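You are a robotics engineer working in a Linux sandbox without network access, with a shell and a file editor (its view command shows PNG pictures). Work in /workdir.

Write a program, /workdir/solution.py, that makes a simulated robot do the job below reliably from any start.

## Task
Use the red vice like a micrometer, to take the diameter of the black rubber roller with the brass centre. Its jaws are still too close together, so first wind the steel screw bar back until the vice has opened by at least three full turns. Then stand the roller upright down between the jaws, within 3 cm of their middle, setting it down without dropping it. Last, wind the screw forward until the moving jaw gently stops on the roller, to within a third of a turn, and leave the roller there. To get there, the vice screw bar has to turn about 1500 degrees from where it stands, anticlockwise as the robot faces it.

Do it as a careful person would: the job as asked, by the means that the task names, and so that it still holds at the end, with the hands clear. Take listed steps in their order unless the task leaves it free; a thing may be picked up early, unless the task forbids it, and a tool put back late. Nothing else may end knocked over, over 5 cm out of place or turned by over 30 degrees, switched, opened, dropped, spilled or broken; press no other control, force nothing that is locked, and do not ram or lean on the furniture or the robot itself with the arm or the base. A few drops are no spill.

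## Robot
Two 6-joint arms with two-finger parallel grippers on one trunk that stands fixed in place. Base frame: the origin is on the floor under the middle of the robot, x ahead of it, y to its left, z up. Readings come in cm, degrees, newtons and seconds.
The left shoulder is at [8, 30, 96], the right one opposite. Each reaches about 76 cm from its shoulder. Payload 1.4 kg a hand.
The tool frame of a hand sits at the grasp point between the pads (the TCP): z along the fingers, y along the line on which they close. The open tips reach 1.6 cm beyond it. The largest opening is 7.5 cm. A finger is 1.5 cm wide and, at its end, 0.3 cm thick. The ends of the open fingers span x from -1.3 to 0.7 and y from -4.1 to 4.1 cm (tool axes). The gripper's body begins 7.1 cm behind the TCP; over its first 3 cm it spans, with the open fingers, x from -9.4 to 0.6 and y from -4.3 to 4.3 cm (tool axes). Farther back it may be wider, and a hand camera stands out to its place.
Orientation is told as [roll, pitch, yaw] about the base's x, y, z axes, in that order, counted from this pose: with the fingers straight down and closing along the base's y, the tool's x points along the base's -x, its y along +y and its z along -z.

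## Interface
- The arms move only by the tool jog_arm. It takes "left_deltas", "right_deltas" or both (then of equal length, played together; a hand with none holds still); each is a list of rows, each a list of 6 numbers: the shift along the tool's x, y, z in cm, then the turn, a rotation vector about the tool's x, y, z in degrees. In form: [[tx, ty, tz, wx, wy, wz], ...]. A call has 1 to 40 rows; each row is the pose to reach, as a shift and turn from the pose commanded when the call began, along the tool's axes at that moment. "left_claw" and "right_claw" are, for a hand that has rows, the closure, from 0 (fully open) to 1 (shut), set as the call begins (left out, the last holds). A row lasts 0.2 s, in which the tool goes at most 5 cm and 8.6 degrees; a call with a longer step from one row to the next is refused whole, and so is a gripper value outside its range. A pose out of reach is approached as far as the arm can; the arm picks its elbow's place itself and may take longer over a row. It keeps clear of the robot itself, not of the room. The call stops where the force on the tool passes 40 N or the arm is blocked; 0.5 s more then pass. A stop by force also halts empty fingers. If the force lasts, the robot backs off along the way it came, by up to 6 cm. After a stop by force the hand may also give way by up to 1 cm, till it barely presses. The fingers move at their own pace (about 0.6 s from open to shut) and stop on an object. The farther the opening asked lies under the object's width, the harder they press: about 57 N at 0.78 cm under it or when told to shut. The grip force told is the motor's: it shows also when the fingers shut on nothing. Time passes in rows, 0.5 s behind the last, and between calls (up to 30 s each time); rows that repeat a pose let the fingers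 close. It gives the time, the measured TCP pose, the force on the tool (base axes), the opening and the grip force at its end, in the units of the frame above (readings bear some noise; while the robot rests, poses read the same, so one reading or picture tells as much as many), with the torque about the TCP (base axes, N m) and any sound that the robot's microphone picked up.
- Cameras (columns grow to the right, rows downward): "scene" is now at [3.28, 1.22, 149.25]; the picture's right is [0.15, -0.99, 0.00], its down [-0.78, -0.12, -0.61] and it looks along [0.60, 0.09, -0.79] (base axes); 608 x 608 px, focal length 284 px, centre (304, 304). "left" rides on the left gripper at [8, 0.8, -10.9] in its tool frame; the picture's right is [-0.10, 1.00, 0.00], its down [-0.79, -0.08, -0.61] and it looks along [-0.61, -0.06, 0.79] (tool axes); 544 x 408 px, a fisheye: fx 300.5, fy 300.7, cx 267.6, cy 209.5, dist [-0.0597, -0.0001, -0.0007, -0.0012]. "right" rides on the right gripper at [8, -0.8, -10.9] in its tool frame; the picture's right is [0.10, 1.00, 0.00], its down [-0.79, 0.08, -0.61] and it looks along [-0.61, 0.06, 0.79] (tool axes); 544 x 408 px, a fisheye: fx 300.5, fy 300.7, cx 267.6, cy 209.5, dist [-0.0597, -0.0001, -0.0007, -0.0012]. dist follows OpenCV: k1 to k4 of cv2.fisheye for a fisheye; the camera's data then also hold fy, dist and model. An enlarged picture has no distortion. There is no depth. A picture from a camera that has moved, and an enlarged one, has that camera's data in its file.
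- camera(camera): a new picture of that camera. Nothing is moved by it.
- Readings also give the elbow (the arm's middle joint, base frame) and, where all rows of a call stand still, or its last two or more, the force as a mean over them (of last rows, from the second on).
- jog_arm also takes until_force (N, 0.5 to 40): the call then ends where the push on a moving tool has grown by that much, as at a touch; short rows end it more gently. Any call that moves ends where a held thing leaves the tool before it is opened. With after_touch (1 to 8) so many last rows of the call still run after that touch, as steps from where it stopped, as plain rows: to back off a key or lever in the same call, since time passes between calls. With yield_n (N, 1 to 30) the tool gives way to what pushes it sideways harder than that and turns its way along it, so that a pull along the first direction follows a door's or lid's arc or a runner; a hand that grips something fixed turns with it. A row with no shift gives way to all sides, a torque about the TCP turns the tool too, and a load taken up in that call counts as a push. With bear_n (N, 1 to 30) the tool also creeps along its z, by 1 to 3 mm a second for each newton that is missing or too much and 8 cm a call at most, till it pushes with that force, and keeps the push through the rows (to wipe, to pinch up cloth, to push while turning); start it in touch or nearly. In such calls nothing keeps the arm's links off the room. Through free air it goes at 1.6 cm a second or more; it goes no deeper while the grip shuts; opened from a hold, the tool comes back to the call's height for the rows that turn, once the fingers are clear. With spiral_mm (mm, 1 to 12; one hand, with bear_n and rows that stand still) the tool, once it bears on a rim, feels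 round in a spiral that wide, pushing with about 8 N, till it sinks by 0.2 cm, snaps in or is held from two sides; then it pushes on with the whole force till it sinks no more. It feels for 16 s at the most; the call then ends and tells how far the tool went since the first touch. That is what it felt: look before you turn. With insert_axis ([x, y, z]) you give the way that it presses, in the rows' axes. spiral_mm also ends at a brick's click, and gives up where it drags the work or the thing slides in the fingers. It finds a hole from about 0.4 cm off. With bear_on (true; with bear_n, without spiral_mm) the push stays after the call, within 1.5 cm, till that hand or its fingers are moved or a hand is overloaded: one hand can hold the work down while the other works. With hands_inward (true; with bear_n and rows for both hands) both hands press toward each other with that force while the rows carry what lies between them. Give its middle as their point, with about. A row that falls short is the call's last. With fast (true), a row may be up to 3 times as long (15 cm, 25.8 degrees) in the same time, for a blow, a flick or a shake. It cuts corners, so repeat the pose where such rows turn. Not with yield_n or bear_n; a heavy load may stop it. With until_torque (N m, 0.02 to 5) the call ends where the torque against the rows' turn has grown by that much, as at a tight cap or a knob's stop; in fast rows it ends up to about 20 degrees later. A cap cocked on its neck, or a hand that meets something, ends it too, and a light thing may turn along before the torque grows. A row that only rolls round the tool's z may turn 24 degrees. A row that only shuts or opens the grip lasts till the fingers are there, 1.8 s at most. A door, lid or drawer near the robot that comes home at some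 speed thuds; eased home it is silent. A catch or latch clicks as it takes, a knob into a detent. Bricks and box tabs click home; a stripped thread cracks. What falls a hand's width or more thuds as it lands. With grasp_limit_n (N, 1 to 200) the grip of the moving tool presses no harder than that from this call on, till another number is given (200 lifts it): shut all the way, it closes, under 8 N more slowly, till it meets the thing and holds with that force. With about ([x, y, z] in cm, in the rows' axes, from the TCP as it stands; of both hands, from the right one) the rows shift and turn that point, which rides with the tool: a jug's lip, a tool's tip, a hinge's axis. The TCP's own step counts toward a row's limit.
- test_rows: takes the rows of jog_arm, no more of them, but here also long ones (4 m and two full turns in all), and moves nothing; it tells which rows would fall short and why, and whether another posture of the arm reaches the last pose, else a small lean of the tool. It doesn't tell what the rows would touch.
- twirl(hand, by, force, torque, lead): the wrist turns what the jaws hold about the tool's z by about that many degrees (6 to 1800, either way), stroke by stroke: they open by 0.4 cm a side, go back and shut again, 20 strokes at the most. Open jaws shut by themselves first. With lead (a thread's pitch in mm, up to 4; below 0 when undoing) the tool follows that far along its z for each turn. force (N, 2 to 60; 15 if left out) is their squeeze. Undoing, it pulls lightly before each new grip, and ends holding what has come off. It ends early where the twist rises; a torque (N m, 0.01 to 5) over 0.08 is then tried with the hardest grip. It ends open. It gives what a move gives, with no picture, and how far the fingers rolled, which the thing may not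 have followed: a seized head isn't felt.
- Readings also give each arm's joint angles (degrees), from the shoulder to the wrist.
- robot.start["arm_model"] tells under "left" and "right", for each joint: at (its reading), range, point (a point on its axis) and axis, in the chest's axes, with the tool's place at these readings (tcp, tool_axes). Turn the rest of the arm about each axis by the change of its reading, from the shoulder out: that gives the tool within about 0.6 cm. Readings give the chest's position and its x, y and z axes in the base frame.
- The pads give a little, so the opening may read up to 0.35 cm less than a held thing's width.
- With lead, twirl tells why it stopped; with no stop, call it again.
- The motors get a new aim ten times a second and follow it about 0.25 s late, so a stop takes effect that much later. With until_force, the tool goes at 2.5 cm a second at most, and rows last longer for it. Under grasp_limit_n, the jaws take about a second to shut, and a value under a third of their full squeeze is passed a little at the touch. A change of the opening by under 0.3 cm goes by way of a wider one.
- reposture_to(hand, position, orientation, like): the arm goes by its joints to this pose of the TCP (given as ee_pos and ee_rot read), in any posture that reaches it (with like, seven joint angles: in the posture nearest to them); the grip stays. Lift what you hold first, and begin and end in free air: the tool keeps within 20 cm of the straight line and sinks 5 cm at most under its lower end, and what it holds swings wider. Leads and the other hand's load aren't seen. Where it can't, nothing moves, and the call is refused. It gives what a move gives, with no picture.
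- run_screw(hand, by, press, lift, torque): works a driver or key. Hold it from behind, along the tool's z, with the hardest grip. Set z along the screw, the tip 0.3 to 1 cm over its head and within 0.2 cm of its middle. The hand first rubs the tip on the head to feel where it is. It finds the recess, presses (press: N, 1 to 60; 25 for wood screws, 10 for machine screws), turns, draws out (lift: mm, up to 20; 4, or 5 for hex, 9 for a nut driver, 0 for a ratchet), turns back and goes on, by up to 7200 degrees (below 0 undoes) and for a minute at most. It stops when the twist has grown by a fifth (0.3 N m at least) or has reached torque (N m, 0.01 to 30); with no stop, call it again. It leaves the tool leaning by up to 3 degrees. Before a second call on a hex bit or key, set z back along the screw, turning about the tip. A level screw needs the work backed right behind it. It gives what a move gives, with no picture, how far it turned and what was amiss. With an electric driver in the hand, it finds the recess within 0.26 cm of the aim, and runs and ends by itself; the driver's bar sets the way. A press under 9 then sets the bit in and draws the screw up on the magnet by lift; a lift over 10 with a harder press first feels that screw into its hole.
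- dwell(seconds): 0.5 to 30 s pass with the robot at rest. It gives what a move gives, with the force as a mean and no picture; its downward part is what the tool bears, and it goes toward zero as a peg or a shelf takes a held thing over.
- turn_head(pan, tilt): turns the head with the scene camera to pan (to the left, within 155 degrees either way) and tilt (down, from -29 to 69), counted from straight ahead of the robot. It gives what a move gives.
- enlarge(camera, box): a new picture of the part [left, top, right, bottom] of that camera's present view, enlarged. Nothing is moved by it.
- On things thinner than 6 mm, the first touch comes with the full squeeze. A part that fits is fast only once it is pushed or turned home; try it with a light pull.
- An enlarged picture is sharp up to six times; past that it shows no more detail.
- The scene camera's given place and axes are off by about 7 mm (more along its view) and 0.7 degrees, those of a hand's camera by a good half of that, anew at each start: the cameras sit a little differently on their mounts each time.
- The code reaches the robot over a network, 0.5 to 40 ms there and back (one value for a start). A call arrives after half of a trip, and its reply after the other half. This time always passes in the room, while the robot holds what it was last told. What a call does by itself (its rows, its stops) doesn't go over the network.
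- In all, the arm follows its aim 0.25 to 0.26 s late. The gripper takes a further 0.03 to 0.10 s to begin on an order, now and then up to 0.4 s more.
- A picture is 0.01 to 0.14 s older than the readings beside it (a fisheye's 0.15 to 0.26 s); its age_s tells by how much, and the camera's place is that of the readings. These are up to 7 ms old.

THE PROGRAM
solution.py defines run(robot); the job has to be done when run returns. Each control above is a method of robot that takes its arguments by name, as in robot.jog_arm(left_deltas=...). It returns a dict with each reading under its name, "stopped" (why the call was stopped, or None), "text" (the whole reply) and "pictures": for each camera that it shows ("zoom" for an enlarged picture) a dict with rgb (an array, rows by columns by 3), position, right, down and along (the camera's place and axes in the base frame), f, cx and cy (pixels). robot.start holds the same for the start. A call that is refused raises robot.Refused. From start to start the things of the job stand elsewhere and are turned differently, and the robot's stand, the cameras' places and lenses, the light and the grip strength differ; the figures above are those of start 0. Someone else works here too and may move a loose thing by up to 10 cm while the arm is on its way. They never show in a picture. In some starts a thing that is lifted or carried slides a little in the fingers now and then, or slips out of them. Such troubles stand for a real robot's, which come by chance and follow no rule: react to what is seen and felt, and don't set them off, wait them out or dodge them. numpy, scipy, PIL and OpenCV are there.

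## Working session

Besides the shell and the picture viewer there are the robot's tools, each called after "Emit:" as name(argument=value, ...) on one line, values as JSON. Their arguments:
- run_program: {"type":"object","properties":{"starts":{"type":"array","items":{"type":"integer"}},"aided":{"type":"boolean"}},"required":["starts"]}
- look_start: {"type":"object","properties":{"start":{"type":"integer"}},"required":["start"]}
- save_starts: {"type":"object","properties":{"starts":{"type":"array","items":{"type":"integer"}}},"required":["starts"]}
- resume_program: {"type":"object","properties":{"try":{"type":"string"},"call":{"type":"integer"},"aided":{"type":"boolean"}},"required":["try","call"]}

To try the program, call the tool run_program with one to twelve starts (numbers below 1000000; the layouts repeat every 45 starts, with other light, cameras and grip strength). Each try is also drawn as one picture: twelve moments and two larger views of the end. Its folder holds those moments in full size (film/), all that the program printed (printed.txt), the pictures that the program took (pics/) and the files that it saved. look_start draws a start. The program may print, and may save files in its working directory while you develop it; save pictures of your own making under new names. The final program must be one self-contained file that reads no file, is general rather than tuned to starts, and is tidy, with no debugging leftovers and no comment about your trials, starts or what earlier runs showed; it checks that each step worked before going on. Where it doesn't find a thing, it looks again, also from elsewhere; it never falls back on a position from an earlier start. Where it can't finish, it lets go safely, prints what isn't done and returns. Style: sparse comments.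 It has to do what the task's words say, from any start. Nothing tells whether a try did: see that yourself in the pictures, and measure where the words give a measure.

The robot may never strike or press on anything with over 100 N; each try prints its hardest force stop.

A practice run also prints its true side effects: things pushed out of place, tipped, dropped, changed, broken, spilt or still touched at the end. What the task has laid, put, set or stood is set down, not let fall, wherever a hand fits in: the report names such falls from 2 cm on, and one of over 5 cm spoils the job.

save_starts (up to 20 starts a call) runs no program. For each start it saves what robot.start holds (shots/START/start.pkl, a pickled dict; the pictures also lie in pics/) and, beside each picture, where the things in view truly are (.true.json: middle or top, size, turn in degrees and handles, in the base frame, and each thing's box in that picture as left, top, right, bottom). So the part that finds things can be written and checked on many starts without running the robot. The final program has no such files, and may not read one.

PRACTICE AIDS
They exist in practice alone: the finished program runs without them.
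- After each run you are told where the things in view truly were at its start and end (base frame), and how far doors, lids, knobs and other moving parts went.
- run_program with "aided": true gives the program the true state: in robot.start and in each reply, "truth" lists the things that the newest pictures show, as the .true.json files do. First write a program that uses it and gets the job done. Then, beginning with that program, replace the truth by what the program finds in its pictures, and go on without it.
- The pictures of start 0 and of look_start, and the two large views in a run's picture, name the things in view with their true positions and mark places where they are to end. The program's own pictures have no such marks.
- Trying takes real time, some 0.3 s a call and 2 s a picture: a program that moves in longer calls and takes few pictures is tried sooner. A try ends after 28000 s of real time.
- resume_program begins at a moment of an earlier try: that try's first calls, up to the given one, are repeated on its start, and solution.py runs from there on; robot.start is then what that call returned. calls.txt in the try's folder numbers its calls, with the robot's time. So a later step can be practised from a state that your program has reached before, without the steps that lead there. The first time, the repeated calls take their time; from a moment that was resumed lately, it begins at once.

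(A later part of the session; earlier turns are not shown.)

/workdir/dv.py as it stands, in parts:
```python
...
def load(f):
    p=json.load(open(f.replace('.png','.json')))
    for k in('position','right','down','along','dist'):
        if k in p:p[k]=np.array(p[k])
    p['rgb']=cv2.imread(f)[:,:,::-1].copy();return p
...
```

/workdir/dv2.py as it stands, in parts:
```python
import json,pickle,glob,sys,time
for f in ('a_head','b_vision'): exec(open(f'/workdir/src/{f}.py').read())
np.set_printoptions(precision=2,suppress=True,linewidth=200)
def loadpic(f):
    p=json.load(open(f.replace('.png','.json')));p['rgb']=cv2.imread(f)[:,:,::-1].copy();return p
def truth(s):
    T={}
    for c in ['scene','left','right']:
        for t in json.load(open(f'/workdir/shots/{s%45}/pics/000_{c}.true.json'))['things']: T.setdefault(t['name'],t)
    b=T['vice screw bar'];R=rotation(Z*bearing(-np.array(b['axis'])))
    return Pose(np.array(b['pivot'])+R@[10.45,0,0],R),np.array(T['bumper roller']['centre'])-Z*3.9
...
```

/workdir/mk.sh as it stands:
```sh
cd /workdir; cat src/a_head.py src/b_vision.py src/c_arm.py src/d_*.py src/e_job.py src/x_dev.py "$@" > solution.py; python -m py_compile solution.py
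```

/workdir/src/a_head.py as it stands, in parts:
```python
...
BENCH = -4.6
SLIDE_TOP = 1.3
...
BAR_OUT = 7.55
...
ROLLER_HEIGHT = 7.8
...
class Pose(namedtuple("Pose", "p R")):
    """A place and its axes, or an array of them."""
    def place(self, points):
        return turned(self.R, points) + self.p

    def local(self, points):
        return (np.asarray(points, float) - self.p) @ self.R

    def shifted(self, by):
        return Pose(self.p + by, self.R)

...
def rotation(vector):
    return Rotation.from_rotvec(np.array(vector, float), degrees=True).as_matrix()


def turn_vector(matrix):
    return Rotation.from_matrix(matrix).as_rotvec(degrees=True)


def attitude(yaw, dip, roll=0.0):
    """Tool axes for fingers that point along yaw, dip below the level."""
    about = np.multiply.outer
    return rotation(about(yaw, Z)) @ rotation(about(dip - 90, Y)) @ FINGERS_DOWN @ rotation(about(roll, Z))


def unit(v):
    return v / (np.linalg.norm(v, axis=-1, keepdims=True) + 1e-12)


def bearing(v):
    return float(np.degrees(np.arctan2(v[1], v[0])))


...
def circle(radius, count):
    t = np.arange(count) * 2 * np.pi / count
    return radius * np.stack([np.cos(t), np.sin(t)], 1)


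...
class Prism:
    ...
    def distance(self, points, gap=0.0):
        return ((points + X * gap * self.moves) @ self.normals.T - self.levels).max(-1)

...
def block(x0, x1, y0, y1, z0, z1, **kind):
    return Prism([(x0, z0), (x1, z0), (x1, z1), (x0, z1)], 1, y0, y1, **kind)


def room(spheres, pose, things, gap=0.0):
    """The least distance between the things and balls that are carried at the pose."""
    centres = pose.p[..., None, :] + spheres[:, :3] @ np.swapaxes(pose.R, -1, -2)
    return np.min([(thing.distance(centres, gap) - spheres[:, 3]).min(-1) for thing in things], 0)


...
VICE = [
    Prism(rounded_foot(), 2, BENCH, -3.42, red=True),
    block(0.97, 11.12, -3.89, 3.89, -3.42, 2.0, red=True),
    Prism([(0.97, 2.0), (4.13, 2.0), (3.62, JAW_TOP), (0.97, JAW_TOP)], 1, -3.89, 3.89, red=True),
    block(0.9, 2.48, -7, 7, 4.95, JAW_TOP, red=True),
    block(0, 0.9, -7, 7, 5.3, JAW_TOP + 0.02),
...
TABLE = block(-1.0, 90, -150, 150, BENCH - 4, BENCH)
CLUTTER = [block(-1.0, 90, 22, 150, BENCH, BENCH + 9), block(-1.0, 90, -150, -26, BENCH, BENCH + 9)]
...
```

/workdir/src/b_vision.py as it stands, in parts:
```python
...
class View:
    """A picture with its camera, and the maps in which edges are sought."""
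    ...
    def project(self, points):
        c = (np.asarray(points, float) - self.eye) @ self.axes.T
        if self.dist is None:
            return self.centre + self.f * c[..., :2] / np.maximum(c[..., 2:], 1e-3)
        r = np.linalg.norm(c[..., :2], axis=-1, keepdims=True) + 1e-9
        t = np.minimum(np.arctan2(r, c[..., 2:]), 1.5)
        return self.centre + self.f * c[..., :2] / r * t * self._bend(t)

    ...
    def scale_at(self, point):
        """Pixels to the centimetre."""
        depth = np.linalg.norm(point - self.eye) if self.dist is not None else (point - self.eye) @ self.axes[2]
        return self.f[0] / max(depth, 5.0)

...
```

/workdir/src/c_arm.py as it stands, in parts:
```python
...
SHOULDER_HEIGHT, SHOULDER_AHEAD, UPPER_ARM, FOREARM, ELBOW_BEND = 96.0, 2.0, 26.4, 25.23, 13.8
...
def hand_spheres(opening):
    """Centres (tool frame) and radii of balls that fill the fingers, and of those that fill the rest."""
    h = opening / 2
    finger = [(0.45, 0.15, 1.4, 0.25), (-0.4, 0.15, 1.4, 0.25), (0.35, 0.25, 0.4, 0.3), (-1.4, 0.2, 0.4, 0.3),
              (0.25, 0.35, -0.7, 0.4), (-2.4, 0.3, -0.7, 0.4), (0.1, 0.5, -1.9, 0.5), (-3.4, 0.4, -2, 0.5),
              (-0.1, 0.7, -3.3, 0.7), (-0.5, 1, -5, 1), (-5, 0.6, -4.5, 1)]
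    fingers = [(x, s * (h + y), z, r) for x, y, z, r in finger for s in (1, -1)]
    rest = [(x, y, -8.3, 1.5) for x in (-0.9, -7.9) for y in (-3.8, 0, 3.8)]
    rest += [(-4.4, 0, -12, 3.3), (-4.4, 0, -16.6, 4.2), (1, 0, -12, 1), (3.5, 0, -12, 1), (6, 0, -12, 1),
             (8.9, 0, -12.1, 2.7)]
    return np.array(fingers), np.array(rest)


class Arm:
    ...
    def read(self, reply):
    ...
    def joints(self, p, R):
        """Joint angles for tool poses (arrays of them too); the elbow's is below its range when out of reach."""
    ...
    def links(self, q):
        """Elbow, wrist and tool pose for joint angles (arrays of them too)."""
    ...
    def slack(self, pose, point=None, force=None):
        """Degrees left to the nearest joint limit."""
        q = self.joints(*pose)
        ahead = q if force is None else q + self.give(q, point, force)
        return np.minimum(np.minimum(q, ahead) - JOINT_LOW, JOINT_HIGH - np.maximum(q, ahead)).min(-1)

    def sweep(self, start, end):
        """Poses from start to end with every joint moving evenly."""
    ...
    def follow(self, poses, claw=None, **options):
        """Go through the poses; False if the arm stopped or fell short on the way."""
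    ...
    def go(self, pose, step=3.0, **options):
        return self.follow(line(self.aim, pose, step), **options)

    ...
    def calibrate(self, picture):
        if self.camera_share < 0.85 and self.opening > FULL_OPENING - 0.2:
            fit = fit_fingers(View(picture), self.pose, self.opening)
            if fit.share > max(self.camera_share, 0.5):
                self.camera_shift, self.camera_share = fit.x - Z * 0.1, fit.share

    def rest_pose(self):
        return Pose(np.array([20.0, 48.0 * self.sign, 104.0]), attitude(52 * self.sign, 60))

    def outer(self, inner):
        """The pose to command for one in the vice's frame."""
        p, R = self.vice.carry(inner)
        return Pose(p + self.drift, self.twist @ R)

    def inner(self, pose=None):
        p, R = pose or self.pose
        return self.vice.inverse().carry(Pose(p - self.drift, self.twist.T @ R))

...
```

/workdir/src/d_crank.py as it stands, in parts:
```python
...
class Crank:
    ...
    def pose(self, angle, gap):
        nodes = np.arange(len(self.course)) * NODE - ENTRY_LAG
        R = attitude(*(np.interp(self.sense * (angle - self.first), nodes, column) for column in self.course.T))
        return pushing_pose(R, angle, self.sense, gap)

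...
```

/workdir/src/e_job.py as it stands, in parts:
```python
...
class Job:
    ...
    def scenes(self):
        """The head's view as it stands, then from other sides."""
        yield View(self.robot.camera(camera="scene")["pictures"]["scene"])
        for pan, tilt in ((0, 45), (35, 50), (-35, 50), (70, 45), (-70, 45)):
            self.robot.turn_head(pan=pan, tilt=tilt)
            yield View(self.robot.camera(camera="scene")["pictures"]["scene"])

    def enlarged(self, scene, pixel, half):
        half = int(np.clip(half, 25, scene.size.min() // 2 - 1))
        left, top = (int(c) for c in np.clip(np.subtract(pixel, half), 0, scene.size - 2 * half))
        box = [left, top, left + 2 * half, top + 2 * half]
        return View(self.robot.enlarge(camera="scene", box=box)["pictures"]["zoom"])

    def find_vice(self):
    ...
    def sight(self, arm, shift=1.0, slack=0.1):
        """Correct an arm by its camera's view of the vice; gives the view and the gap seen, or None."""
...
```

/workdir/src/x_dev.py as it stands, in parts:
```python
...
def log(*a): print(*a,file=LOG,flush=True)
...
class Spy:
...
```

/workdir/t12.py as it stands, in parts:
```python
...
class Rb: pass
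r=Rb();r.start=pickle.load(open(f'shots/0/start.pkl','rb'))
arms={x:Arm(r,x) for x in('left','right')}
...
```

View /workdir/v/a.png

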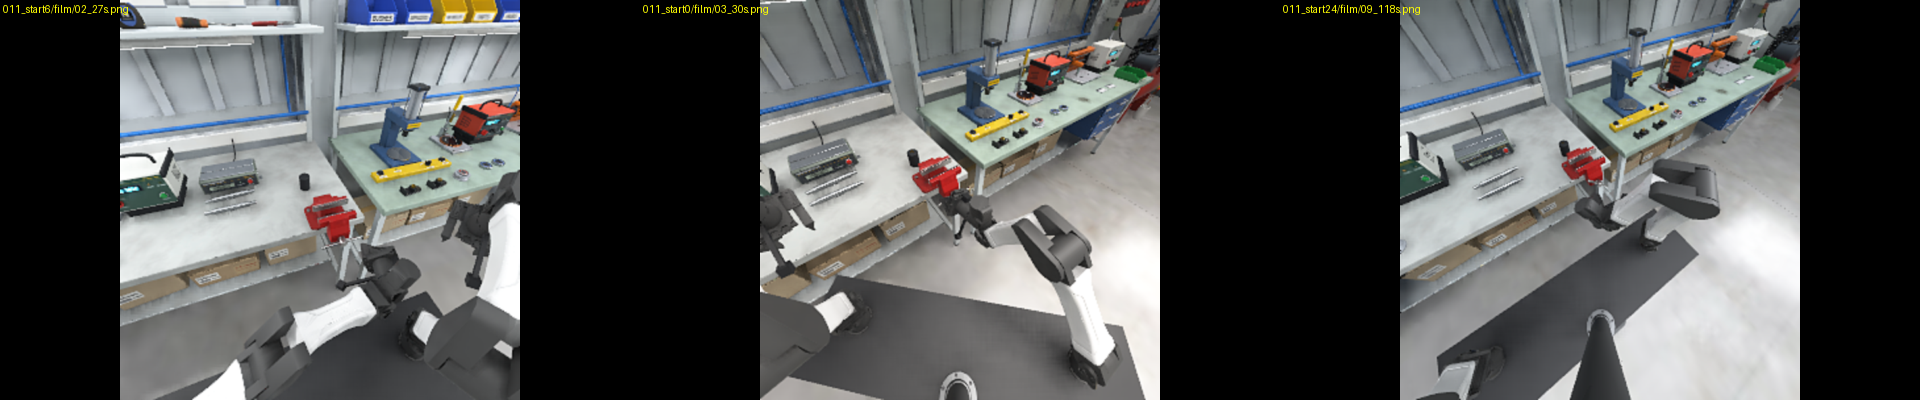

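```bash
cd /workdir; cat > t13.py <<'EOF'
exec(open('dv2.py').read())
for f in ('c_arm',): exec(open(f'/workdir/src/{f}.py').read())
class Rb: pass
r=Rb();r.start=pickle.load(open(f'shots/0/start.pkl','rb'))
arms=[Arm(r,x) for x in('left','right')]
BAR=block(-BAR_OUT-.65,-BAR_OUT+.65,-8.2,8.2,-.65,.65,moves=True)
G=np.array(list(itertools.product(range(10,71,5),(1.0,1.4,1.8,2.3),(0,.6))))
def cam():
    a=np.array([-.61,0,.79]);d=np.array([-.79,0,-.61]);c=np.array([8,0,-10.9])-a*1.15
    return np.array([np.r_[c+d*i*1.3+Y*j*2.1+a*k*.35,.8] for i in(1,-1) for j in(1,0,-1) for k in(1,-1)])
def poses(foot,yaws):
    dip,g,sh=(np.tile(G[:,k],(len(yaws),1)) for k in range(3));yaw=np.repeat(yaws,len(G)).reshape(dip.shape)
    R=attitude(yaw.ravel(),dip.ravel());h=np.stack([np.cos(np.radians(yaw)),np.sin(np.radians(yaw)),0*yaw],-1).reshape(-1,3)
    return Pose(foot+np.outer(ROLLER_HEIGHT-g.ravel(),Z)-h*sh.reshape(-1,1),R),dip.shape
def score(arm,P,shape,opening):
    f,rest=hand_spheres(opening);rest=np.vstack([rest[:-1],cam()])
    th=VICE+[TABLE,BAR]+CLUTTER
    return arm.slack(arm.outer(P)).reshape(shape),room(f,P,th,7.2).reshape(shape),room(rest,P,th,7.2).reshape(shape)
for s in range(45):
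    vice,rol=truth(s);vice=vice.shifted(vice.R[:,0]*.25);foot=vice.local(rol);foot[2]=BENCH
    best=[]
    for a in arms:
        a.vice=vice
        y1=bearing(vice.R.T@(rol-a.base))+np.arange(-60,61,5);y2=np.arange(-50,51,5.)
        A=score(a,*poses(foot,y1),7.5);B=score(a,*poses(np.array([-2.9,0,SLIDE_TOP]),y2),6.2)
        def m(T): return np.minimum(np.minimum(T[1]+.5,T[2]),np.where(T[0]>3,9,-9))
        ma,mb=m(A),m(B);tot=np.minimum(ma.max(0),mb.max(0)).clip(max=2)+.2*G[:,1]-.3*G[:,2];k=tot.argmax();i=ma[:,k].argmax();j=mb[:,k].argmax()
        best.append((tot[k],a.side,G[k],'pick',round(y1[i]),round(y1[i]-y1[12]),np.array([T[i,k] for T in A]),'place',y2[j],np.array([T[j,k] for T in B]),round(np.linalg.norm((rol-a.base)[:2]),1)))
    b=max(best,key=lambda x:x[0]);print(s,round(bearing(vice.R[:,0])),foot[:2].round(1),*b[1:])
EOF
python t13.py
```

```text
0 45 [19.4  2.3] left [40.   1.4  0.6] pick -41 0 [8.33 2.31 3.06] place 0.0 [19.84  1.58  4.26] 67.0
1 45 [24.2  7. ] left [45.   2.3  0. ] pick -18 20 [5.13 3.94 4.39] place 0.0 [19.2   1.3   4.19] 63.9
2 45 [17.2  2.8] left [35.   1.4  0.6] pick -101 -50 [8.07 1.77 2.66] place -5.0 [6.61 1.28 3.82] 61.9
3 45 [24.9  3.1] left [35.   1.4  0.6] pick -56 -10 [25.32  4.98  3.93] place -5.0 [6.61 1.28 3.82] 66.7
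4 45 [18.2  2.8] left [45.   2.3  0. ] pick -97 -60 [16.01  1.79  3.29] place 0.0 [38.74  1.3   4.19] 55.7
5 45 [23.  6.] left [45.   2.3  0. ] pick -23 15 [52.1   3.94  4.11] place 0.0 [25.99  1.3   4.19] 56.6
6 0 [25.8  3.7] right [20.   1.4  0. ] pick 28 20 [ 4.09  5.25 -0.2 ] place -20.0 [44.46  0.17  0.77] 72.5
7 45 [18.1  7.6] left [35.   1.4  0.6] pick -19 25 [41.82  1.81  2.75] place -5.0 [7.6  1.28 3.82] 62.2
8 45 [23.5  7.8] left [35.   1.4  0.6] pick -29 15 [46.48  4.98  3.8 ] place -5.0 [6.61 1.28 3.82] 62.3
9 45 [20.6  7.2] left [45.   2.3  0. ] pick -28 15 [49.54  3.41  3.91] place 0.0 [15.39  1.3   4.19] 57.3
10 45 [15.   6.7] left [25.   1.   0.6] pick -46 10 [49.65  0.4   1.76] place -25.0 [4.65 0.52 2.41] 65.4
11 45 [22.   4.2] left [45.   2.3  0. ] pick -27 10 [33.57  3.94  3.91] place 0.0 [30.97  1.3   4.19] 61.0
12 45 [17.7  7.4] left [35.   1.4  0.6] pick -40 5 [50.2   1.47  2.18] place -5.0 [7.6  1.28 3.82] 62.0
13 45 [18.8  3.6] left [35.   1.4  0.6] pick -35 15 [46.96  1.77  2.58] place -5.0 [6.61 1.28 3.82] 62.2
14 -45 [14.7  1.9] right [35.   1.4  0. ] pick 42 -15 [25.65  0.21  1.06] place 10.0 [3.84 0.73 3.76] 65.7
15 -45 [22.5  3. ] right [25.   1.4  0. ] pick 62 10 [12.3   4.12  1.36] place 5.0 [5.44 0.87 1.36] 71.2
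16 45 [22.6  7.6] left [25.   1.   0.6] pick -40 10 [30.45  3.66  1.76] place -25.0 [4.65 0.52 2.41] 69.3
17 0 [25.4  7.3] right [20.   2.3  0. ] pick 26 15 [10.19  4.35 -0.78] place -10.0 [39.38 -0.08 -0.09] 72.6
18 0 [17.2  4.3] right [35.   1.   0.6] pick -31 -40 [11.88  1.47  2.35] place 0.0 [53.89  1.59  4.01] 64.0
19 45 [25.3  2.5] left [35.   1.4  0. ] pick -60 -20 [3.71 4.98 3.93] place 0.0 [27.98  1.27  3.63] 67.7
20 45 [25.   5.6] left [45.   2.3  0. ] pick -36 5 [30.66  3.94  4.39] place 0.0 [15.39  1.3   4.19] 61.7
21 -45 [21.1  4.4] right [25.   1.4  0. ] pick 68 15 [4.97 2.99 1.36] place 5.0 [5.44 0.87 1.36] 71.5
22 45 [15.6  3.8] left [50.  1.  0.] pick -35 10 [26.24  1.09  2.12] place 0.0 [6.14 1.27 4.84] 59.6
23 45 [18.8  4.2] left [45.   2.3  0. ] pick -66 -20 [44.19  1.79  2.46] place 0.0 [15.39  1.3   4.19] 58.1
24 0 [18.1  1.8] right [30.  1.  0.] pick -32 -35 [28.59  1.52  1.86] place 0.0 [48.13  1.24  2.76] 64.2
25 45 [26.1  6.2] left [25.   1.   0.6] pick -49 0 [4.27 5.55 1.76] place -25.0 [4.65 0.52 2.41] 72.7
26 45 [24.8  2.8] left [40.   1.4  0.6] pick -50 -10 [4.14 4.91 4.54] place 0.0 [21.78  1.58  4.26] 67.1
27 45 [23.9  6.4] left [35.   1.4  0.6] pick -36 5 [23.16  4.98  3.77] place -5.0 [7.6  1.28 3.82] 67.2
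28 45 [18.2  5.6] left [25.   1.   0.6] pick -54 0 [38.24  1.28  1.72] place -25.0 [4.65 0.52 2.41] 68.2
29 45 [14.8  6.9] left [40.  1.  0.] pick -21 30 [49.46  0.84  2.08] place -10.0 [11.25  0.78  4.53] 57.2
30 0 [19.6  3.5] right [30.  1.  0.] pick -27 -35 [12.65  2.13  1.86] place 0.0 [49.46  1.24  2.76] 66.3
31 45 [19.8  5.3] left [45.   2.3  0. ] pick -33 5 [46.3   2.42  3.46] place 0.0 [30.97  1.3   4.19] 58.5
32 45 [19.3  7.5] left [45.   2.3  0. ] pick -25 15 [38.02  2.27  3.71] place 0.0 [19.2   1.3   4.19] 59.8
33 45 [28.6  3.3] left [35.   1.4  0.6] pick -49 -5 [3.98 4.98 3.93] place -5.0 [6.61 1.28 3.82] 69.2
34 0 [18.   4.1] right [35.   1.4  0. ] pick -35 -40 [7.04 1.44 2.75] place 0.0 [53.15  1.27  3.63] 64.2
35 45 [27.7  6. ] left [35.   1.4  0.6] pick -37 5 [26.94  4.98  3.93] place -5.0 [6.61 1.28 3.82] 66.7
36 45 [25.4  7.8] left [35.   1.4  0.6] pick -28 15 [39.88  4.98  3.88] place -5.0 [6.61 1.28 3.82] 63.8
37 45 [16.9  6.7] left [30.   1.4  0. ] pick -47 -5 [39.49  1.05  1.95] place -5.0 [13.66  0.96  2.58] 65.7
38 45 [14.4  7.8] left [25.   1.   0.6] pick -41 15 [53.19  0.84  1.55] place -25.0 [4.65 0.52 2.41] 64.2
39 45 [27.9  1.7] left [30.   1.   0.6] pick -54 -15 [6.81 5.46 3.04] place 0.0 [30.53  1.5   2.76] 70.2
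40 0 [17.8  2.1] right [35.   1.4  0. ] pick -37 -40 [10.8   1.18  1.74] place 0.0 [53.15  1.27  3.63] 63.9
41 45 [22.2  3.6] left [35.   1.4  0.6] pick -47 0 [39.59  3.58  3.8 ] place -5.0 [6.61 1.28 3.82] 64.5
42 45 [26.6  2.3] left [30.   1.   0.6] pick -64 -25 [9.01 5.46 3.04] place 0.0 [30.53  1.5   2.76] 68.8
43 45 [16.8  5.6] left [55.   1.8  0.6] pick -29 10 [38.65  1.46  2.69] place 0.0 [20.6   1.54  5.09] 56.0
44 45 [17.6  3.8] left [30.   1.8  0.6] pick -75 -25 [15.85  1.26  1.68] place -15.0 [7.16 0.65 2.49] 68.3
```

```bash
cd /workdir; cat > m5.py <<'EOF'


def run(robot):
    robot = Spy(robot)
    job = Job(robot)
    for arm in job.arms:
        arm.calibrate(robot.start["pictures"][arm.side])
        arm.go(arm.pose.shifted(Z * 9))
        arm.follow(arm.sweep(arm.aim, arm.rest_pose()))
    job.find_vice()
    a=job.arms[0]
    # side view of the hand
    P=Pose(np.array([38.,10,112]),attitude(-60,20,-90))
    a.follow(a.sweep(a.aim,P));a.read(robot.dwell(seconds=.5))
    sc=next(job.scenes());c=a.pose.place([0,0,-12])
    job.enlarged(sc,sc.project(c),20*sc.scale_at(c));log('pose',a.pose.p.tolist(),a.pose.R.tolist())
    P=Pose(np.array([45.,10,112]),attitude(-30,20,0))
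    a.follow(a.sweep(a.aim,P));a.read(robot.dwell(seconds=.5))
    sc=next(job.scenes());c=a.pose.place([0,0,-12])
    job.enlarged(sc,sc.project(c),20*sc.scale_at(c));log('pose',a.pose.p.tolist(),a.pose.R.tolist())
    # reach
    q=a.joints(*a.aim)
    for bend in (20,12,8,4,0):
        P=a.links(np.array([-30,70,bend+ELBOW_BEND,30-bend,0,0.]))[2]
        for extra in ((0,) if bend else (0,.5)):
            P2=P.shifted(unit(P.p-a.base)*extra)
            r=robot.test_rows(left_deltas=[[*map(float,a.aim.local(P2.p)),*map(float,turn_vector(a.aim.R.T@P2.R))]]);log(bend,extra,r['text'])
    for dip in (20,5,30):
        P=Pose(np.array([17.,9,12.]),attitude(-55,dip))
        a.follow(a.sweep(a.aim,a.outer(P.shifted(Z*4))));
        P=Pose(np.array([8.,13,8.]),attitude(-115,dip))
        P=Pose(np.array([9.,12,8.]),attitude(-85,dip))
        a.follow(a.sweep(a.aim,a.outer(P)));job.sight(a,2,.3)
        for z in np.arange(4,-4,-.5):
            a.go(a.outer(Pose(np.array([9.,12,z]),P.R)))
            lag=a.pose.p[2]-a.aim.p[2]
            log(dip,z,a.inner().p,'cam',a.inner().place(np.array([8,.8,-10.9])+a.camera_shift),'lag',round(lag,2),a.force)
            if a.force[2]>9 or lag>1.6: break
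        job.sight(a,1,.3);log('touch',a.inner().p,'cam',a.inner().place(np.array([8,.8,-10.9])+a.camera_shift),'dip',np.degrees(np.arcsin(-a.inner().R[2,2])))
        a.go(a.outer(P))
EOF
sh mk.sh m5.py
```

```text
(no output)
```

Emit:
run_program(starts=[5])

```text
start 5: the program ran to its end; ended at 65 s after 72 calls; force stops 0; side effects: none; picture: runs/012_start5/film.png
truly, at the start (base frame, cm): vice screw bar middle [41.5, 7.6, 89.6], turned to 2880.0 degrees (shut 0.0, open 200.0); bumper roller middle [62.2, 36.8, 88.9], turned 135.0 degrees; vice jaw middle [46.8, 12.8, 92.0], slid to 4.8 (shut 0.0, open 8.0); drive shaft middle [32.5, 53.5, 86.2], turned -44.0 degrees; drive shaft middle [38.0, 59.4, 86.2], turned -41.0 degrees; demagnetiser hold button middle [54.0, 61.1, 89.3], slid to -0.0 (shut 0.0, open 0.4)
truly, at the end (base frame, cm): vice screw bar middle [41.5, 7.6, 89.6], turned to 2880.0 degrees (shut 0.0, open 200.0); bumper roller middle [62.2, 36.8, 88.9], turned 135.0 degrees; vice jaw middle [46.8, 12.8, 92.0], slid to 4.8 (shut 0.0, open 8.0); drive shaft middle [32.5, 53.5, 86.2], turned -44.0 degrees; drive shaft middle [38.0, 59.4, 86.2], turned -41.0 degrees
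truly, parts that move: vice screw bar turns from 0 (shut) to 200 (open) degrees: 2880 at the start, 2880 to 2880 on the way, 2880 at the end; vice jaw slides from 0 (shut) to 80 (open) mm: 48 at the start, 48 to 48 on the way, 48 at the end; demagnetiser hold button slides from 0 (shut) to 4 (open) mm: -0 at the start, -0 to -0 on the way, -0 at the end; runout gauge zero button slides from 0 (shut) to 4 (open) mm: -0 at the start, -0 to -0 on the way, -0 at the end
```

```bash
cd /workdir; cat runs/012_start5/log.txt | cut -c1-250; ls runs/012_start5/pics | grep png
```

```text
PIC call 5 camera scene t None wall 13
PIC call 6 enlarge scene t None wall 15
vice 0.84 [49.99 16.41 90.69] 4.83 0.81 223
PIC call 9 camera scene t None wall 26
PIC call 10 enlarge scene t None wall 27
pose [38.24, 10.17, 112.26] [[-0.8615228633902734, -0.160029930552809, 0.48183895357586837], [-0.5074757492124037, 0.30077698519716023, -0.8074661411706482], [-0.01570731731182065, -0.9401721259976658, -0.340337558432647]]
PIC call 13 camera scene t None wall 35
PIC call 14 enlarge scene t None wall 36
pose [44.84, 10.28, 111.63] [[-0.31034489508025287, 0.500027052809668, 0.8084918011681403], [0.16920552970395836, 0.8659603515374737, -0.47061890982269017], [-0.935444030829867, -0.00925289271374316, -0.35335371677852523]]
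NOTE call 15 every row is in reach 
20 0 every row is in reach
NOTE call 16 every row is in reach 
12 0 every row is in reach
NOTE call 17 every row is in reach 
8 0 every row is in reach
NOTE call 18 every row is in reach 
4 0 every row is in reach
NOTE call 19 every row is in reach 
0 0 every row is in reach
0 0.5 left hand would fall short: row 1 (row 1: the arm is stretched; short by 0.5 cm and 0.0 degrees; no clear posture reaches the last pose from here; it does with the tool turned by [-15.0, -26.0, 0.0] degrees about the base axes)
PIC call 24 camera left t None wall 47
sight True 0.64 155 gap 4.93 4.83 [ 0.36 -0.25 -1.05] [1.05 0.73 2.17] [0.06 0.15 0.03 0.11]
20 4.0 [ 9.09 12.1   4.54] cam [ 8.66 24.52  0.88] lag 0.54 [3.2 3.3 0.1]
20 3.5 [ 9.13 12.04  4.02] cam [ 8.68 24.46  0.36] lag 0.52 [-0.6  0.5  1.8]
20 3.0 [ 9.14 12.05  3.54] cam [ 8.68 24.47 -0.12] lag 0.54 [0.  1.1 2.2]
20 2.5 [ 9.11 12.05  2.93] cam [ 8.65 24.47 -0.73] lag 0.43 [0.2 1.3 2.1]
20 2.0 [ 9.17 12.09  2.35] cam [ 8.7  24.52 -1.29] lag 0.35 [ 0.  -0.1  2.1]
20 1.5 [ 9.17 12.02  1.95] cam [ 8.71 24.44 -1.71] lag 0.45 [-1.5  1.4  2.7]
20 1.0 [ 9.2  12.01  1.49] cam [ 8.74 24.43 -2.17] lag 0.49 [-0.9  1.9  2.1]
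20 0.5 [ 9.16 12.04  0.83] cam [ 8.7  24.46 -2.83] lag 0.33 [-3.4 -0.1  2.4]
20 0.0 [ 9.27 11.98  0.65] cam [ 8.81 24.38 -3.06] lag 0.65 [-2.   1.5  5.3]
20 -0.5 [ 9.38 12.03  0.65] cam [ 8.86 24.43 -3.08] lag 1.15 [-1.5  0.7  7.8]
20 -1.0 [ 9.58 12.04  0.65] cam [ 8.89 24.41 -3.12] lag 1.65 [-3.7  0.3 11.9]
PIC call 37 camera left t None wall 68
sight True 0.69 140 gap 4.86 4.83 [-0.08  0.16 -1.34] [0.44 0.86 3.32] [0.06 0.09 0.03 0.11]
touch [ 9.6  11.43  0.94] cam [ 9.17 23.84 -2.76] dip 19.52377452118592
PIC call 42 camera left t None wall 80
sight True 0.52 98 gap 4.84 4.83 [ 0.17  0.11 -0.6 ] [0.61 0.45 3.04] [0.06 0.11 0.04 0.11]
5 4.0 [ 9.07 12.12  4.33] cam [ 8.63 23.17 -2.4 ] lag 0.33 [ 0.2 -0.2  1.8]
5 3.5 [ 9.1  12.    3.99] cam [ 8.7  23.04 -2.78] lag 0.49 [-0.7  0.1  3.3]
5 3.0 [ 9.27 11.97  4.09] cam [ 8.93 22.95 -2.77] lag 1.09 [-2.8 -0.2  7.1]
5 2.5 [ 9.39 11.95  4.18] cam [ 9.03 22.86 -2.81] lag 1.68 [-5.4 -0.5 11.8]
PIC call 48 camera left t None wall 93
sight True 0.53 118 gap 4.81 4.83 [ 0.13  0.24 -1.08] [-0.52  1.25  3.03] [0.06 0.09 0.04 0.12]
touch [ 9.34 11.84  4.66] cam [ 9.12 22.76 -2.3 ] dip 3.5631205829733164
PIC call 53 camera left t None wall 107
sight True 0.7 160 gap 4.95 4.83 [ 0.17 -0.05 -1.05] [1.23 0.87 2.63] [0.04 0.09 0.05 0.1 ]
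30 4.0 [ 9.18 12.13  4.46] cam [ 8.59 24.98  2.94] lag 0.46 [1.3 1.1 2.5]
30 3.5 [ 9.13 12.16  3.87] cam [ 8.56 25.01  2.37] lag 0.37 [3.8 2.1 1.7]
30 3.0 [ 9.08 12.17  3.42] cam [ 8.49 25.02  1.92] lag 0.42 [0.  0.7 2.5]
30 2.5 [ 9.09 12.19  2.94] cam [ 8.52 25.04  1.44] lag 0.44 [-0.3  0.4  2.2]
30 2.0 [ 9.04 12.21  2.41] cam [ 8.47 25.06  0.91] lag 0.41 [0.2 0.2 3. ]
30 1.5 [ 9.1  12.18  1.87] cam [ 8.55 25.04  0.39] lag 0.37 [0.8 1.  3. ]
30 1.0 [ 9.15 12.13  1.36] cam [ 8.58 24.99 -0.14] lag 0.36 [0.6 1.1 1.9]
30 0.5 [ 9.15 12.1   0.92] cam [ 8.61 24.96 -0.58] lag 0.42 [-1.1  1.5  2.8]
30 0.0 [ 9.12 12.13  0.27] cam [ 8.55 24.99 -1.21] lag 0.27 [-1.   1.   1.9]
30 -0.5 [ 9.16 12.11 -0.24] cam [ 8.61 24.97 -1.74] lag 0.26 [-0.5  0.5  2.1]
30 -1.0 [ 9.11 12.17 -0.65] cam [ 8.57 25.03 -2.13] lag 0.35 [-1.   0.6  1.4]
30 -1.5 [ 9.14 12.17 -1.32] cam [ 8.59 25.03 -2.8 ] lag 0.18 [0.2 1.  1.5]
30 -2.0 [ 9.21 12.13 -1.76] cam [ 8.66 24.99 -3.24] lag 0.24 [-1.6  1.9  3.7]
30 -2.5 [ 9.27 12.11 -2.04] cam [ 8.71 24.97 -3.54] lag 0.46 [-0.2  0.1  3.3]
30 -3.0 [ 9.4 12.1 -2.1] cam [ 8.73 24.95 -3.6 ] lag 0.9 [-2.6  0.4  7.7]
30 -3.5 [ 9.56 12.12 -2.12] cam [ 8.75 24.96 -3.62] lag 1.38 [-3.1 -0.1 11.4]
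PIC call 71 camera left t None wall 137
sight True 0.64 121 gap 4.8 4.83 [-0.2   0.24 -1.43] [0.5  0.18 3.41] [0.06 0.11 0.04 0.12]
touch [ 9.62 11.65 -1.74] cam [ 8.98 24.53 -3.01] dip 30.543303078046044
000_left.png
000_right.png
000_scene.png
006_scene.png
007_zoom.png
011_scene.png
012_zoom.png
015_scene.png
016_zoom.png
027_left.png
041_left.png
047_left.png
054_left.png
060_left.png
081_left.png
```

```bash
cd /workdir; cat > t14.py <<'EOF'
exec(open('dv2.py').read())
for f in ('c_arm',): exec(open(f'/workdir/src/{f}.py').read())
L=[l for l in open('runs/012_start5/log.txt') if l.startswith('pose')]
W=[]
for l,f in zip(L,('012','016')):
    p,R=eval(l[5:].replace('] [[','],[[',1));P=Pose(np.array(p),np.array(R))
    v=View(loadpic(f'runs/012_start5/pics/{f}_zoom.png'));I=v.rgb[:,:,::-1].copy();I=cv2.convertScaleAbs(I,alpha=1.6)
    I0=I.copy()
    for s in np.vstack(hand_spheres(7.5)):
        c=P.place(s[:3]);u=v.project(c);cv2.circle(I,tuple(int(x) for x in u),int(s[3]*v.scale_at(c)),(0,255,0),1)
    W.append(np.vstack([I0,I]))
cv2.imwrite('v/a.png',np.hstack(W))
EOF
python t14.py
```

```text
(no output)
```

View /workdir/v/a.png

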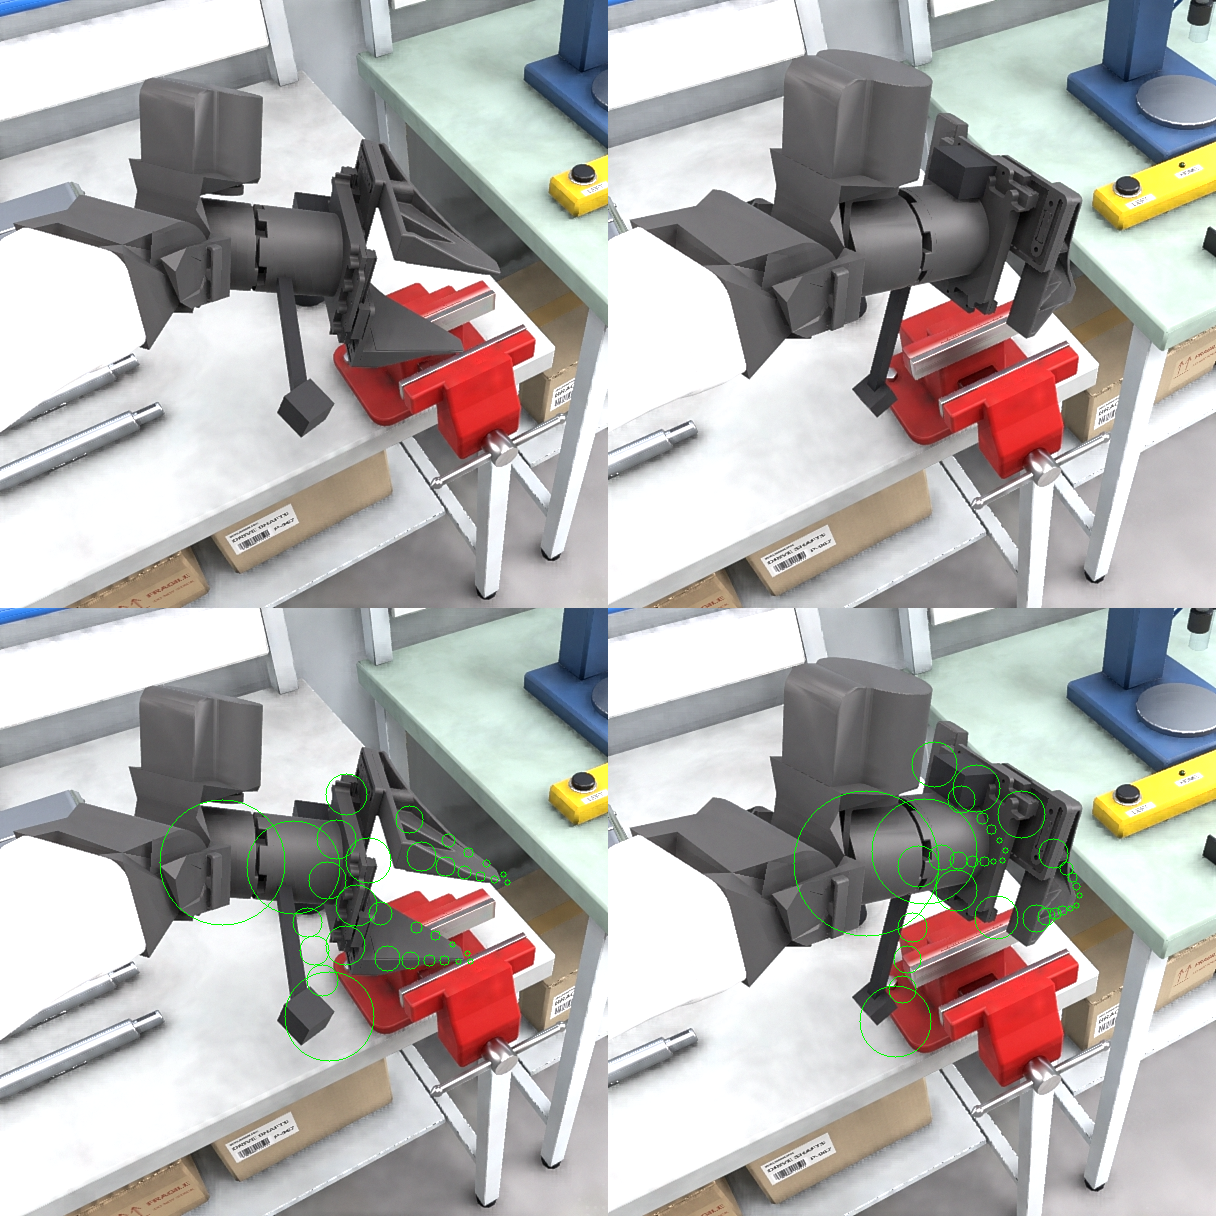

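```bash
cd /workdir; python - <<'EOF'
s=open('src/c_arm.py').read()
a=s.index('    rest += [');b=s.index('    return np.array(fingers)')
s=s[:a]+'''    rest += [(-4.4, 0, -12, 3.0), (-4.4, 0, -16.6, 3.2), (8.7, 0.9, -12, 1.7), (8.7, -0.9, -12, 1.7)]
    rest += [(x, 0, -12.2, 0.9) for x in (0, 2, 4, 6)]
'''+s[b:]
open('src/c_arm.py','w').write(s)
EOF
sed -i 's/;rest=np.vstack(\[rest\[:-1\],cam()\])//; s/range(10,71,5),(1.0,1.4,1.8,2.3),(0,.6)/np.arange(10,56,2.5),(1.0,1.4,1.8,2.3),(0,.6)/; s/for s in range(45)/for s in (6,17,10,14,15,21,25,38,24,40,44)/; s/T\[0\]>3/T[0]>1/' t13.py; python t13.py
```

```text
6 0 [25.8  3.7] right [17.5  1.4  0. ] pick 33 25 [ 3.78  5.3  -0.01] place -20.0 [42.12  0.17  0.66] 72.5
17 0 [25.4  7.3] right [25.   1.4  0.6] pick 1 -10 [1.3  5.15 0.66] place -5.0 [43.11  0.87  1.73] 72.6
10 45 [15.   6.7] left [20.   1.   0.6] pick -46 10 [55.81  0.43  1.03] place -20.0 [2.74 0.54 1.68] 65.4
14 -45 [14.7  1.9] right [37.5  1.4  0. ] pick 42 -15 [18.74  0.22  1.05] place 15.0 [14.81  0.5   4.02] 65.7
15 -45 [22.5  3. ] right [25.   1.   0.6] pick 67 15 [13.61  4.04  2.29] place 5.0 [2.24 1.13 2.12] 71.2
21 -45 [21.1  4.4] right [25.   1.   0.6] pick 73 20 [4.46 3.04 2.29] place 5.0 [2.24 1.13 2.12] 71.5
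25 45 [26.1  6.2] left [20.   1.   0.6] pick -44 5 [19.09  5.65  1.03] place -20.0 [2.74 0.54 1.68] 72.7
38 45 [14.4  7.8] left [20.   1.   0.6] pick -46 10 [60.55  0.62  1.03] place -20.0 [2.74 0.54 1.68] 64.2
24 0 [18.1  1.8] right [35.   1.4  0. ] pick 43 40 [7.56 1.32 1.96] place 0.0 [53.15  1.27  4.08] 64.2
40 0 [17.8  2.1] right [37.5  1.   0.6] pick -37 -40 [3.71 1.59 2.01] place 0.0 [55.48  1.63  4.75] 63.9
44 45 [17.6  3.8] left [22.5  1.4  0. ] pick -80 -30 [23.23  1.4   1.25] place -10.0 [8.18 0.66 1.43] 68.3
```

```bash
cd /workdir; cat > t15.py <<'EOF'
exec(open('t13.py').read().split('for s in (6')[0])
th=VICE+[TABLE,BAR]+CLUTTER
f,rest=hand_spheres(7.5)
for s in (6,17):
    vice,rol=truth(s);vice=vice.shifted(vice.R[:,0]*.25);foot=vice.local(rol);foot[2]=BENCH
    a=arms[1];a.vice=vice
    for g,sh in ((1.0,.6),(1.4,.6),(1.4,0)):
      for dip in (15,20,22.5,25,27.5):
        out=[]
        for dy in range(-30,31,5):
            yaw=bearing(vice.R.T@(rol-a.base))+dy
            P=Pose(foot+Z*(ROLLER_HEIGHT-g)-rotation(Z*yaw)[:,0]*sh,attitude(yaw,dip))
            C=P.place(rest[:,:3]);D=np.array([t.distance(C,7.2)-rest[:,3] for t in th]);i,j=np.unravel_index(D.argmin(),D.shape)
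            q=a.joints(*a.outer(P))
            if q[2]>ELBOW_BEND+6: out.append('%d:%.1f(%d,%d,b%d)'%(dy,D.min(),i,j,q[2]-ELBOW_BEND))
        print(s,g,sh,dip,*out)
EOF
python t15.py
```

```text
6 1.0 0.6 15 -30:-0.7(0,9,b18) -25:-1.4(0,9,b27) -20:-1.4(0,9,b33) -15:-1.4(0,8,b37) -10:-1.5(1,9,b40) -5:-1.5(1,8,b41) 0:-1.5(1,8,b42) 5:-1.4(0,8,b41) 10:-1.4(0,8,b40) 15:-1.4(0,8,b37) 20:-0.9(0,8,b33) 25:-0.3(0,8,b27) 30:-0.2(10,8,b18)
6 1.0 0.6 20 -25:-0.2(0,8,b12) -20:-0.2(0,8,b22) -15:-0.9(1,9,b27) -10:-1.9(1,9,b31) -5:-1.8(1,9,b33) 0:-1.9(1,8,b33) 5:-1.7(1,8,b33) 10:-1.4(1,8,b31) 15:-1.1(1,8,b27) 20:-0.6(1,8,b22) 25:-0.2(0,8,b12)
6 1.0 0.6 22.5 -20:0.4(1,9,b12) -15:-0.9(1,9,b20) -10:-2.1(1,9,b24) -5:-2.0(1,9,b26) 0:-2.0(1,8,b27) 5:-1.9(1,8,b26) 10:-1.6(1,8,b24) 15:-1.2(1,8,b20) 20:-0.7(1,8,b12)
6 1.0 0.6 25 -15:-0.9(1,9,b6) -10:-2.2(1,9,b15) -5:-2.1(1,9,b18) 0:-2.2(1,8,b19) 5:-2.0(1,8,b18) 10:-1.7(1,8,b15) 15:-1.3(1,8,b6)
6 1.0 0.6 27.5
6 1.4 0.6 15 -30:-0.7(0,9,b19) -25:-1.6(0,9,b28) -20:-1.8(0,9,b34) -15:-1.8(0,8,b37) -10:-1.8(0,8,b40) -5:-1.8(0,8,b42) 0:-1.8(0,8,b42) 5:-1.8(0,8,b42) 10:-1.7(0,8,b40) 15:-1.4(0,8,b37) 20:-0.9(0,8,b34) 25:-0.6(10,8,b28) 30:-0.6(10,8,b19)
6 1.4 0.6 20 -25:-0.6(0,9,b13) -20:-0.6(0,8,b23) -15:-0.9(1,9,b28) -10:-1.9(1,9,b31) -5:-1.8(1,9,b33) 0:-1.9(1,8,b34) 5:-1.7(1,8,b33) 10:-1.4(1,8,b31) 15:-1.1(1,8,b28) 20:-0.6(1,8,b23) 25:-0.6(0,8,b13)
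6 1.4 0.6 22.5 -20:0.1(0,8,b13) -15:-0.9(1,9,b21) -10:-2.1(1,9,b25) -5:-2.0(1,9,b27) 0:-2.0(1,8,b28) 5:-1.9(1,8,b27) 10:-1.6(1,8,b25) 15:-1.2(1,8,b21) 20:-0.7(1,8,b13)
6 1.4 0.6 25 -15:-0.9(1,9,b9) -10:-2.2(1,9,b16) -5:-2.1(1,9,b19) 0:-2.2(1,8,b20) 5:-2.0(1,8,b19) 10:-1.7(1,8,b16) 15:-1.3(1,8,b9)
6 1.4 0.6 27.5
6 1.4 0 15 -30:-0.6(10,8,b11) -25:-1.1(0,9,b23) -20:-1.4(0,9,b29) -15:-1.5(0,9,b33) -10:-1.6(0,9,b36) -5:-1.6(0,8,b38) 0:-1.5(0,8,b38) 5:-1.4(0,8,b38) 10:-1.2(0,8,b36) 15:-0.8(0,8,b33) 20:-0.6(10,8,b29) 25:-0.6(10,8,b23) 30:-0.6(10,8,b11)
6 1.4 0 20 -20:-0.6(0,8,b16) -15:-1.0(1,9,b22) -10:-1.3(1,9,b26) -5:-1.3(1,8,b28) 0:-1.3(1,8,b29) 5:-1.1(1,8,b28) 10:-0.9(1,8,b26) 15:-0.6(0,8,b22) 20:-0.6(0,8,b16)
6 1.4 0 22.5 -15:-0.9(1,9,b13) -10:-1.5(1,9,b18) -5:-1.5(1,8,b21) 0:-1.4(1,8,b22) 5:-1.3(1,8,b21) 10:-1.0(1,8,b18) 15:-0.7(1,8,b13)
6 1.4 0 25 -5:-1.6(1,8,b9) 0:-1.6(1,8,b10) 5:-1.4(1,8,b9)
6 1.4 0 27.5
17 1.0 0.6 15 -30:-0.2(10,8,b16) -25:-0.2(10,8,b26) -20:-1.0(0,9,b32) -15:-1.4(0,9,b36) -10:-1.4(0,8,b39) -5:-1.4(0,8,b40) 0:-1.5(1,9,b41) 5:-1.4(0,8,b40) 10:-1.4(0,8,b39) 15:-1.4(0,8,b36) 20:-1.0(0,8,b32) 25:-0.4(0,8,b26) 30:-0.2(10,8,b16)
17 1.0 0.6 20 -25:0.2(0,9,b8) -20:-0.2(0,9,b20) -15:-0.2(0,8,b26) -10:-0.2(0,8,b29) -5:-0.6(1,9,b31) 0:-1.9(1,9,b32) 5:-1.5(1,9,b31) 10:-1.6(1,8,b29) 15:-1.2(1,8,b26) 20:-0.7(1,8,b20) 25:-0.2(0,8,b8)
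17 1.0 0.6 22.5 -20:0.5(0,9,b8) -15:0.5(0,8,b18) -10:0.5(0,8,b22) -5:-0.6(1,9,b25) 0:-1.9(1,9,b26) 5:-1.6(1,9,b25) 10:-1.8(1,8,b22) 15:-1.4(1,8,b18) 20:-0.8(1,8,b8)
17 1.0 0.6 25 -10:0.7(1,9,b11) -5:-0.7(1,9,b15) 0:-1.9(1,9,b17) 5:-1.8(1,9,b15) 10:-1.9(1,8,b11)
17 1.0 0.6 27.5
17 1.4 0.6 15 -30:-0.6(10,8,b17) -25:-0.6(10,8,b26) -20:-1.0(0,9,b32) -15:-1.8(0,9,b36) -10:-1.8(0,9,b39) -5:-1.8(0,8,b40) 0:-1.8(0,8,b41) 5:-1.8(0,8,b40) 10:-1.8(0,8,b39) 15:-1.5(0,8,b36) 20:-1.0(0,8,b32) 25:-0.6(10,8,b26) 30:-0.6(10,8,b17)
17 1.4 0.6 20 -25:0.2(0,9,b10) -20:-0.6(0,9,b21) -15:-0.6(0,8,b26) -10:-0.6(0,8,b30) -5:-0.6(1,9,b32) 0:-1.9(1,9,b32) 5:-1.5(1,9,b32) 10:-1.6(1,8,b30) 15:-1.2(1,8,b26) 20:-0.7(1,8,b21) 25:-0.6(0,8,b10)
17 1.4 0.6 22.5 -20:0.1(0,9,b10) -15:0.1(0,8,b19) -10:0.1(0,8,b23) -5:-0.6(1,9,b25) 0:-1.9(1,9,b26) 5:-1.6(1,9,b25) 10:-1.8(1,8,b23) 15:-1.4(1,8,b19) 20:-0.8(1,8,b10)
17 1.4 0.6 25 -10:0.7(1,9,b13) -5:-0.7(1,9,b17) 0:-1.9(1,9,b18) 5:-1.8(1,9,b17) 10:-1.9(1,8,b13)
17 1.4 0.6 27.5
17 1.4 0 15 -30:-0.6(10,8,b7) -25:-0.6(10,8,b21) -20:-0.8(0,9,b28) -15:-1.7(0,9,b32) -10:-1.8(0,9,b35) -5:-1.8(0,8,b37) 0:-1.8(0,8,b37) 5:-1.7(0,8,b37) 10:-1.4(0,8,b35) 15:-1.0(0,8,b32) 20:-0.6(10,8,b28) 25:-0.6(10,8,b21) 30:-0.6(10,8,b7)
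17 1.4 0 20 -20:-0.6(0,9,b13) -15:-0.6(0,9,b20) -10:-0.6(0,8,b24) -5:-0.6(1,9,b27) 0:-1.3(1,9,b27) 5:-1.2(1,8,b27) 10:-1.1(1,8,b24) 15:-0.7(1,8,b20) 20:-0.6(0,8,b13)
17 1.4 0 22.5 -15:0.1(0,8,b9) -10:0.1(0,8,b16) -5:-0.6(1,9,b19) 0:-1.4(1,9,b20) 5:-1.3(1,8,b19) 10:-1.2(1,8,b16) 15:-0.8(1,8,b9)
17 1.4 0 25
17 1.4 0 27.5
```

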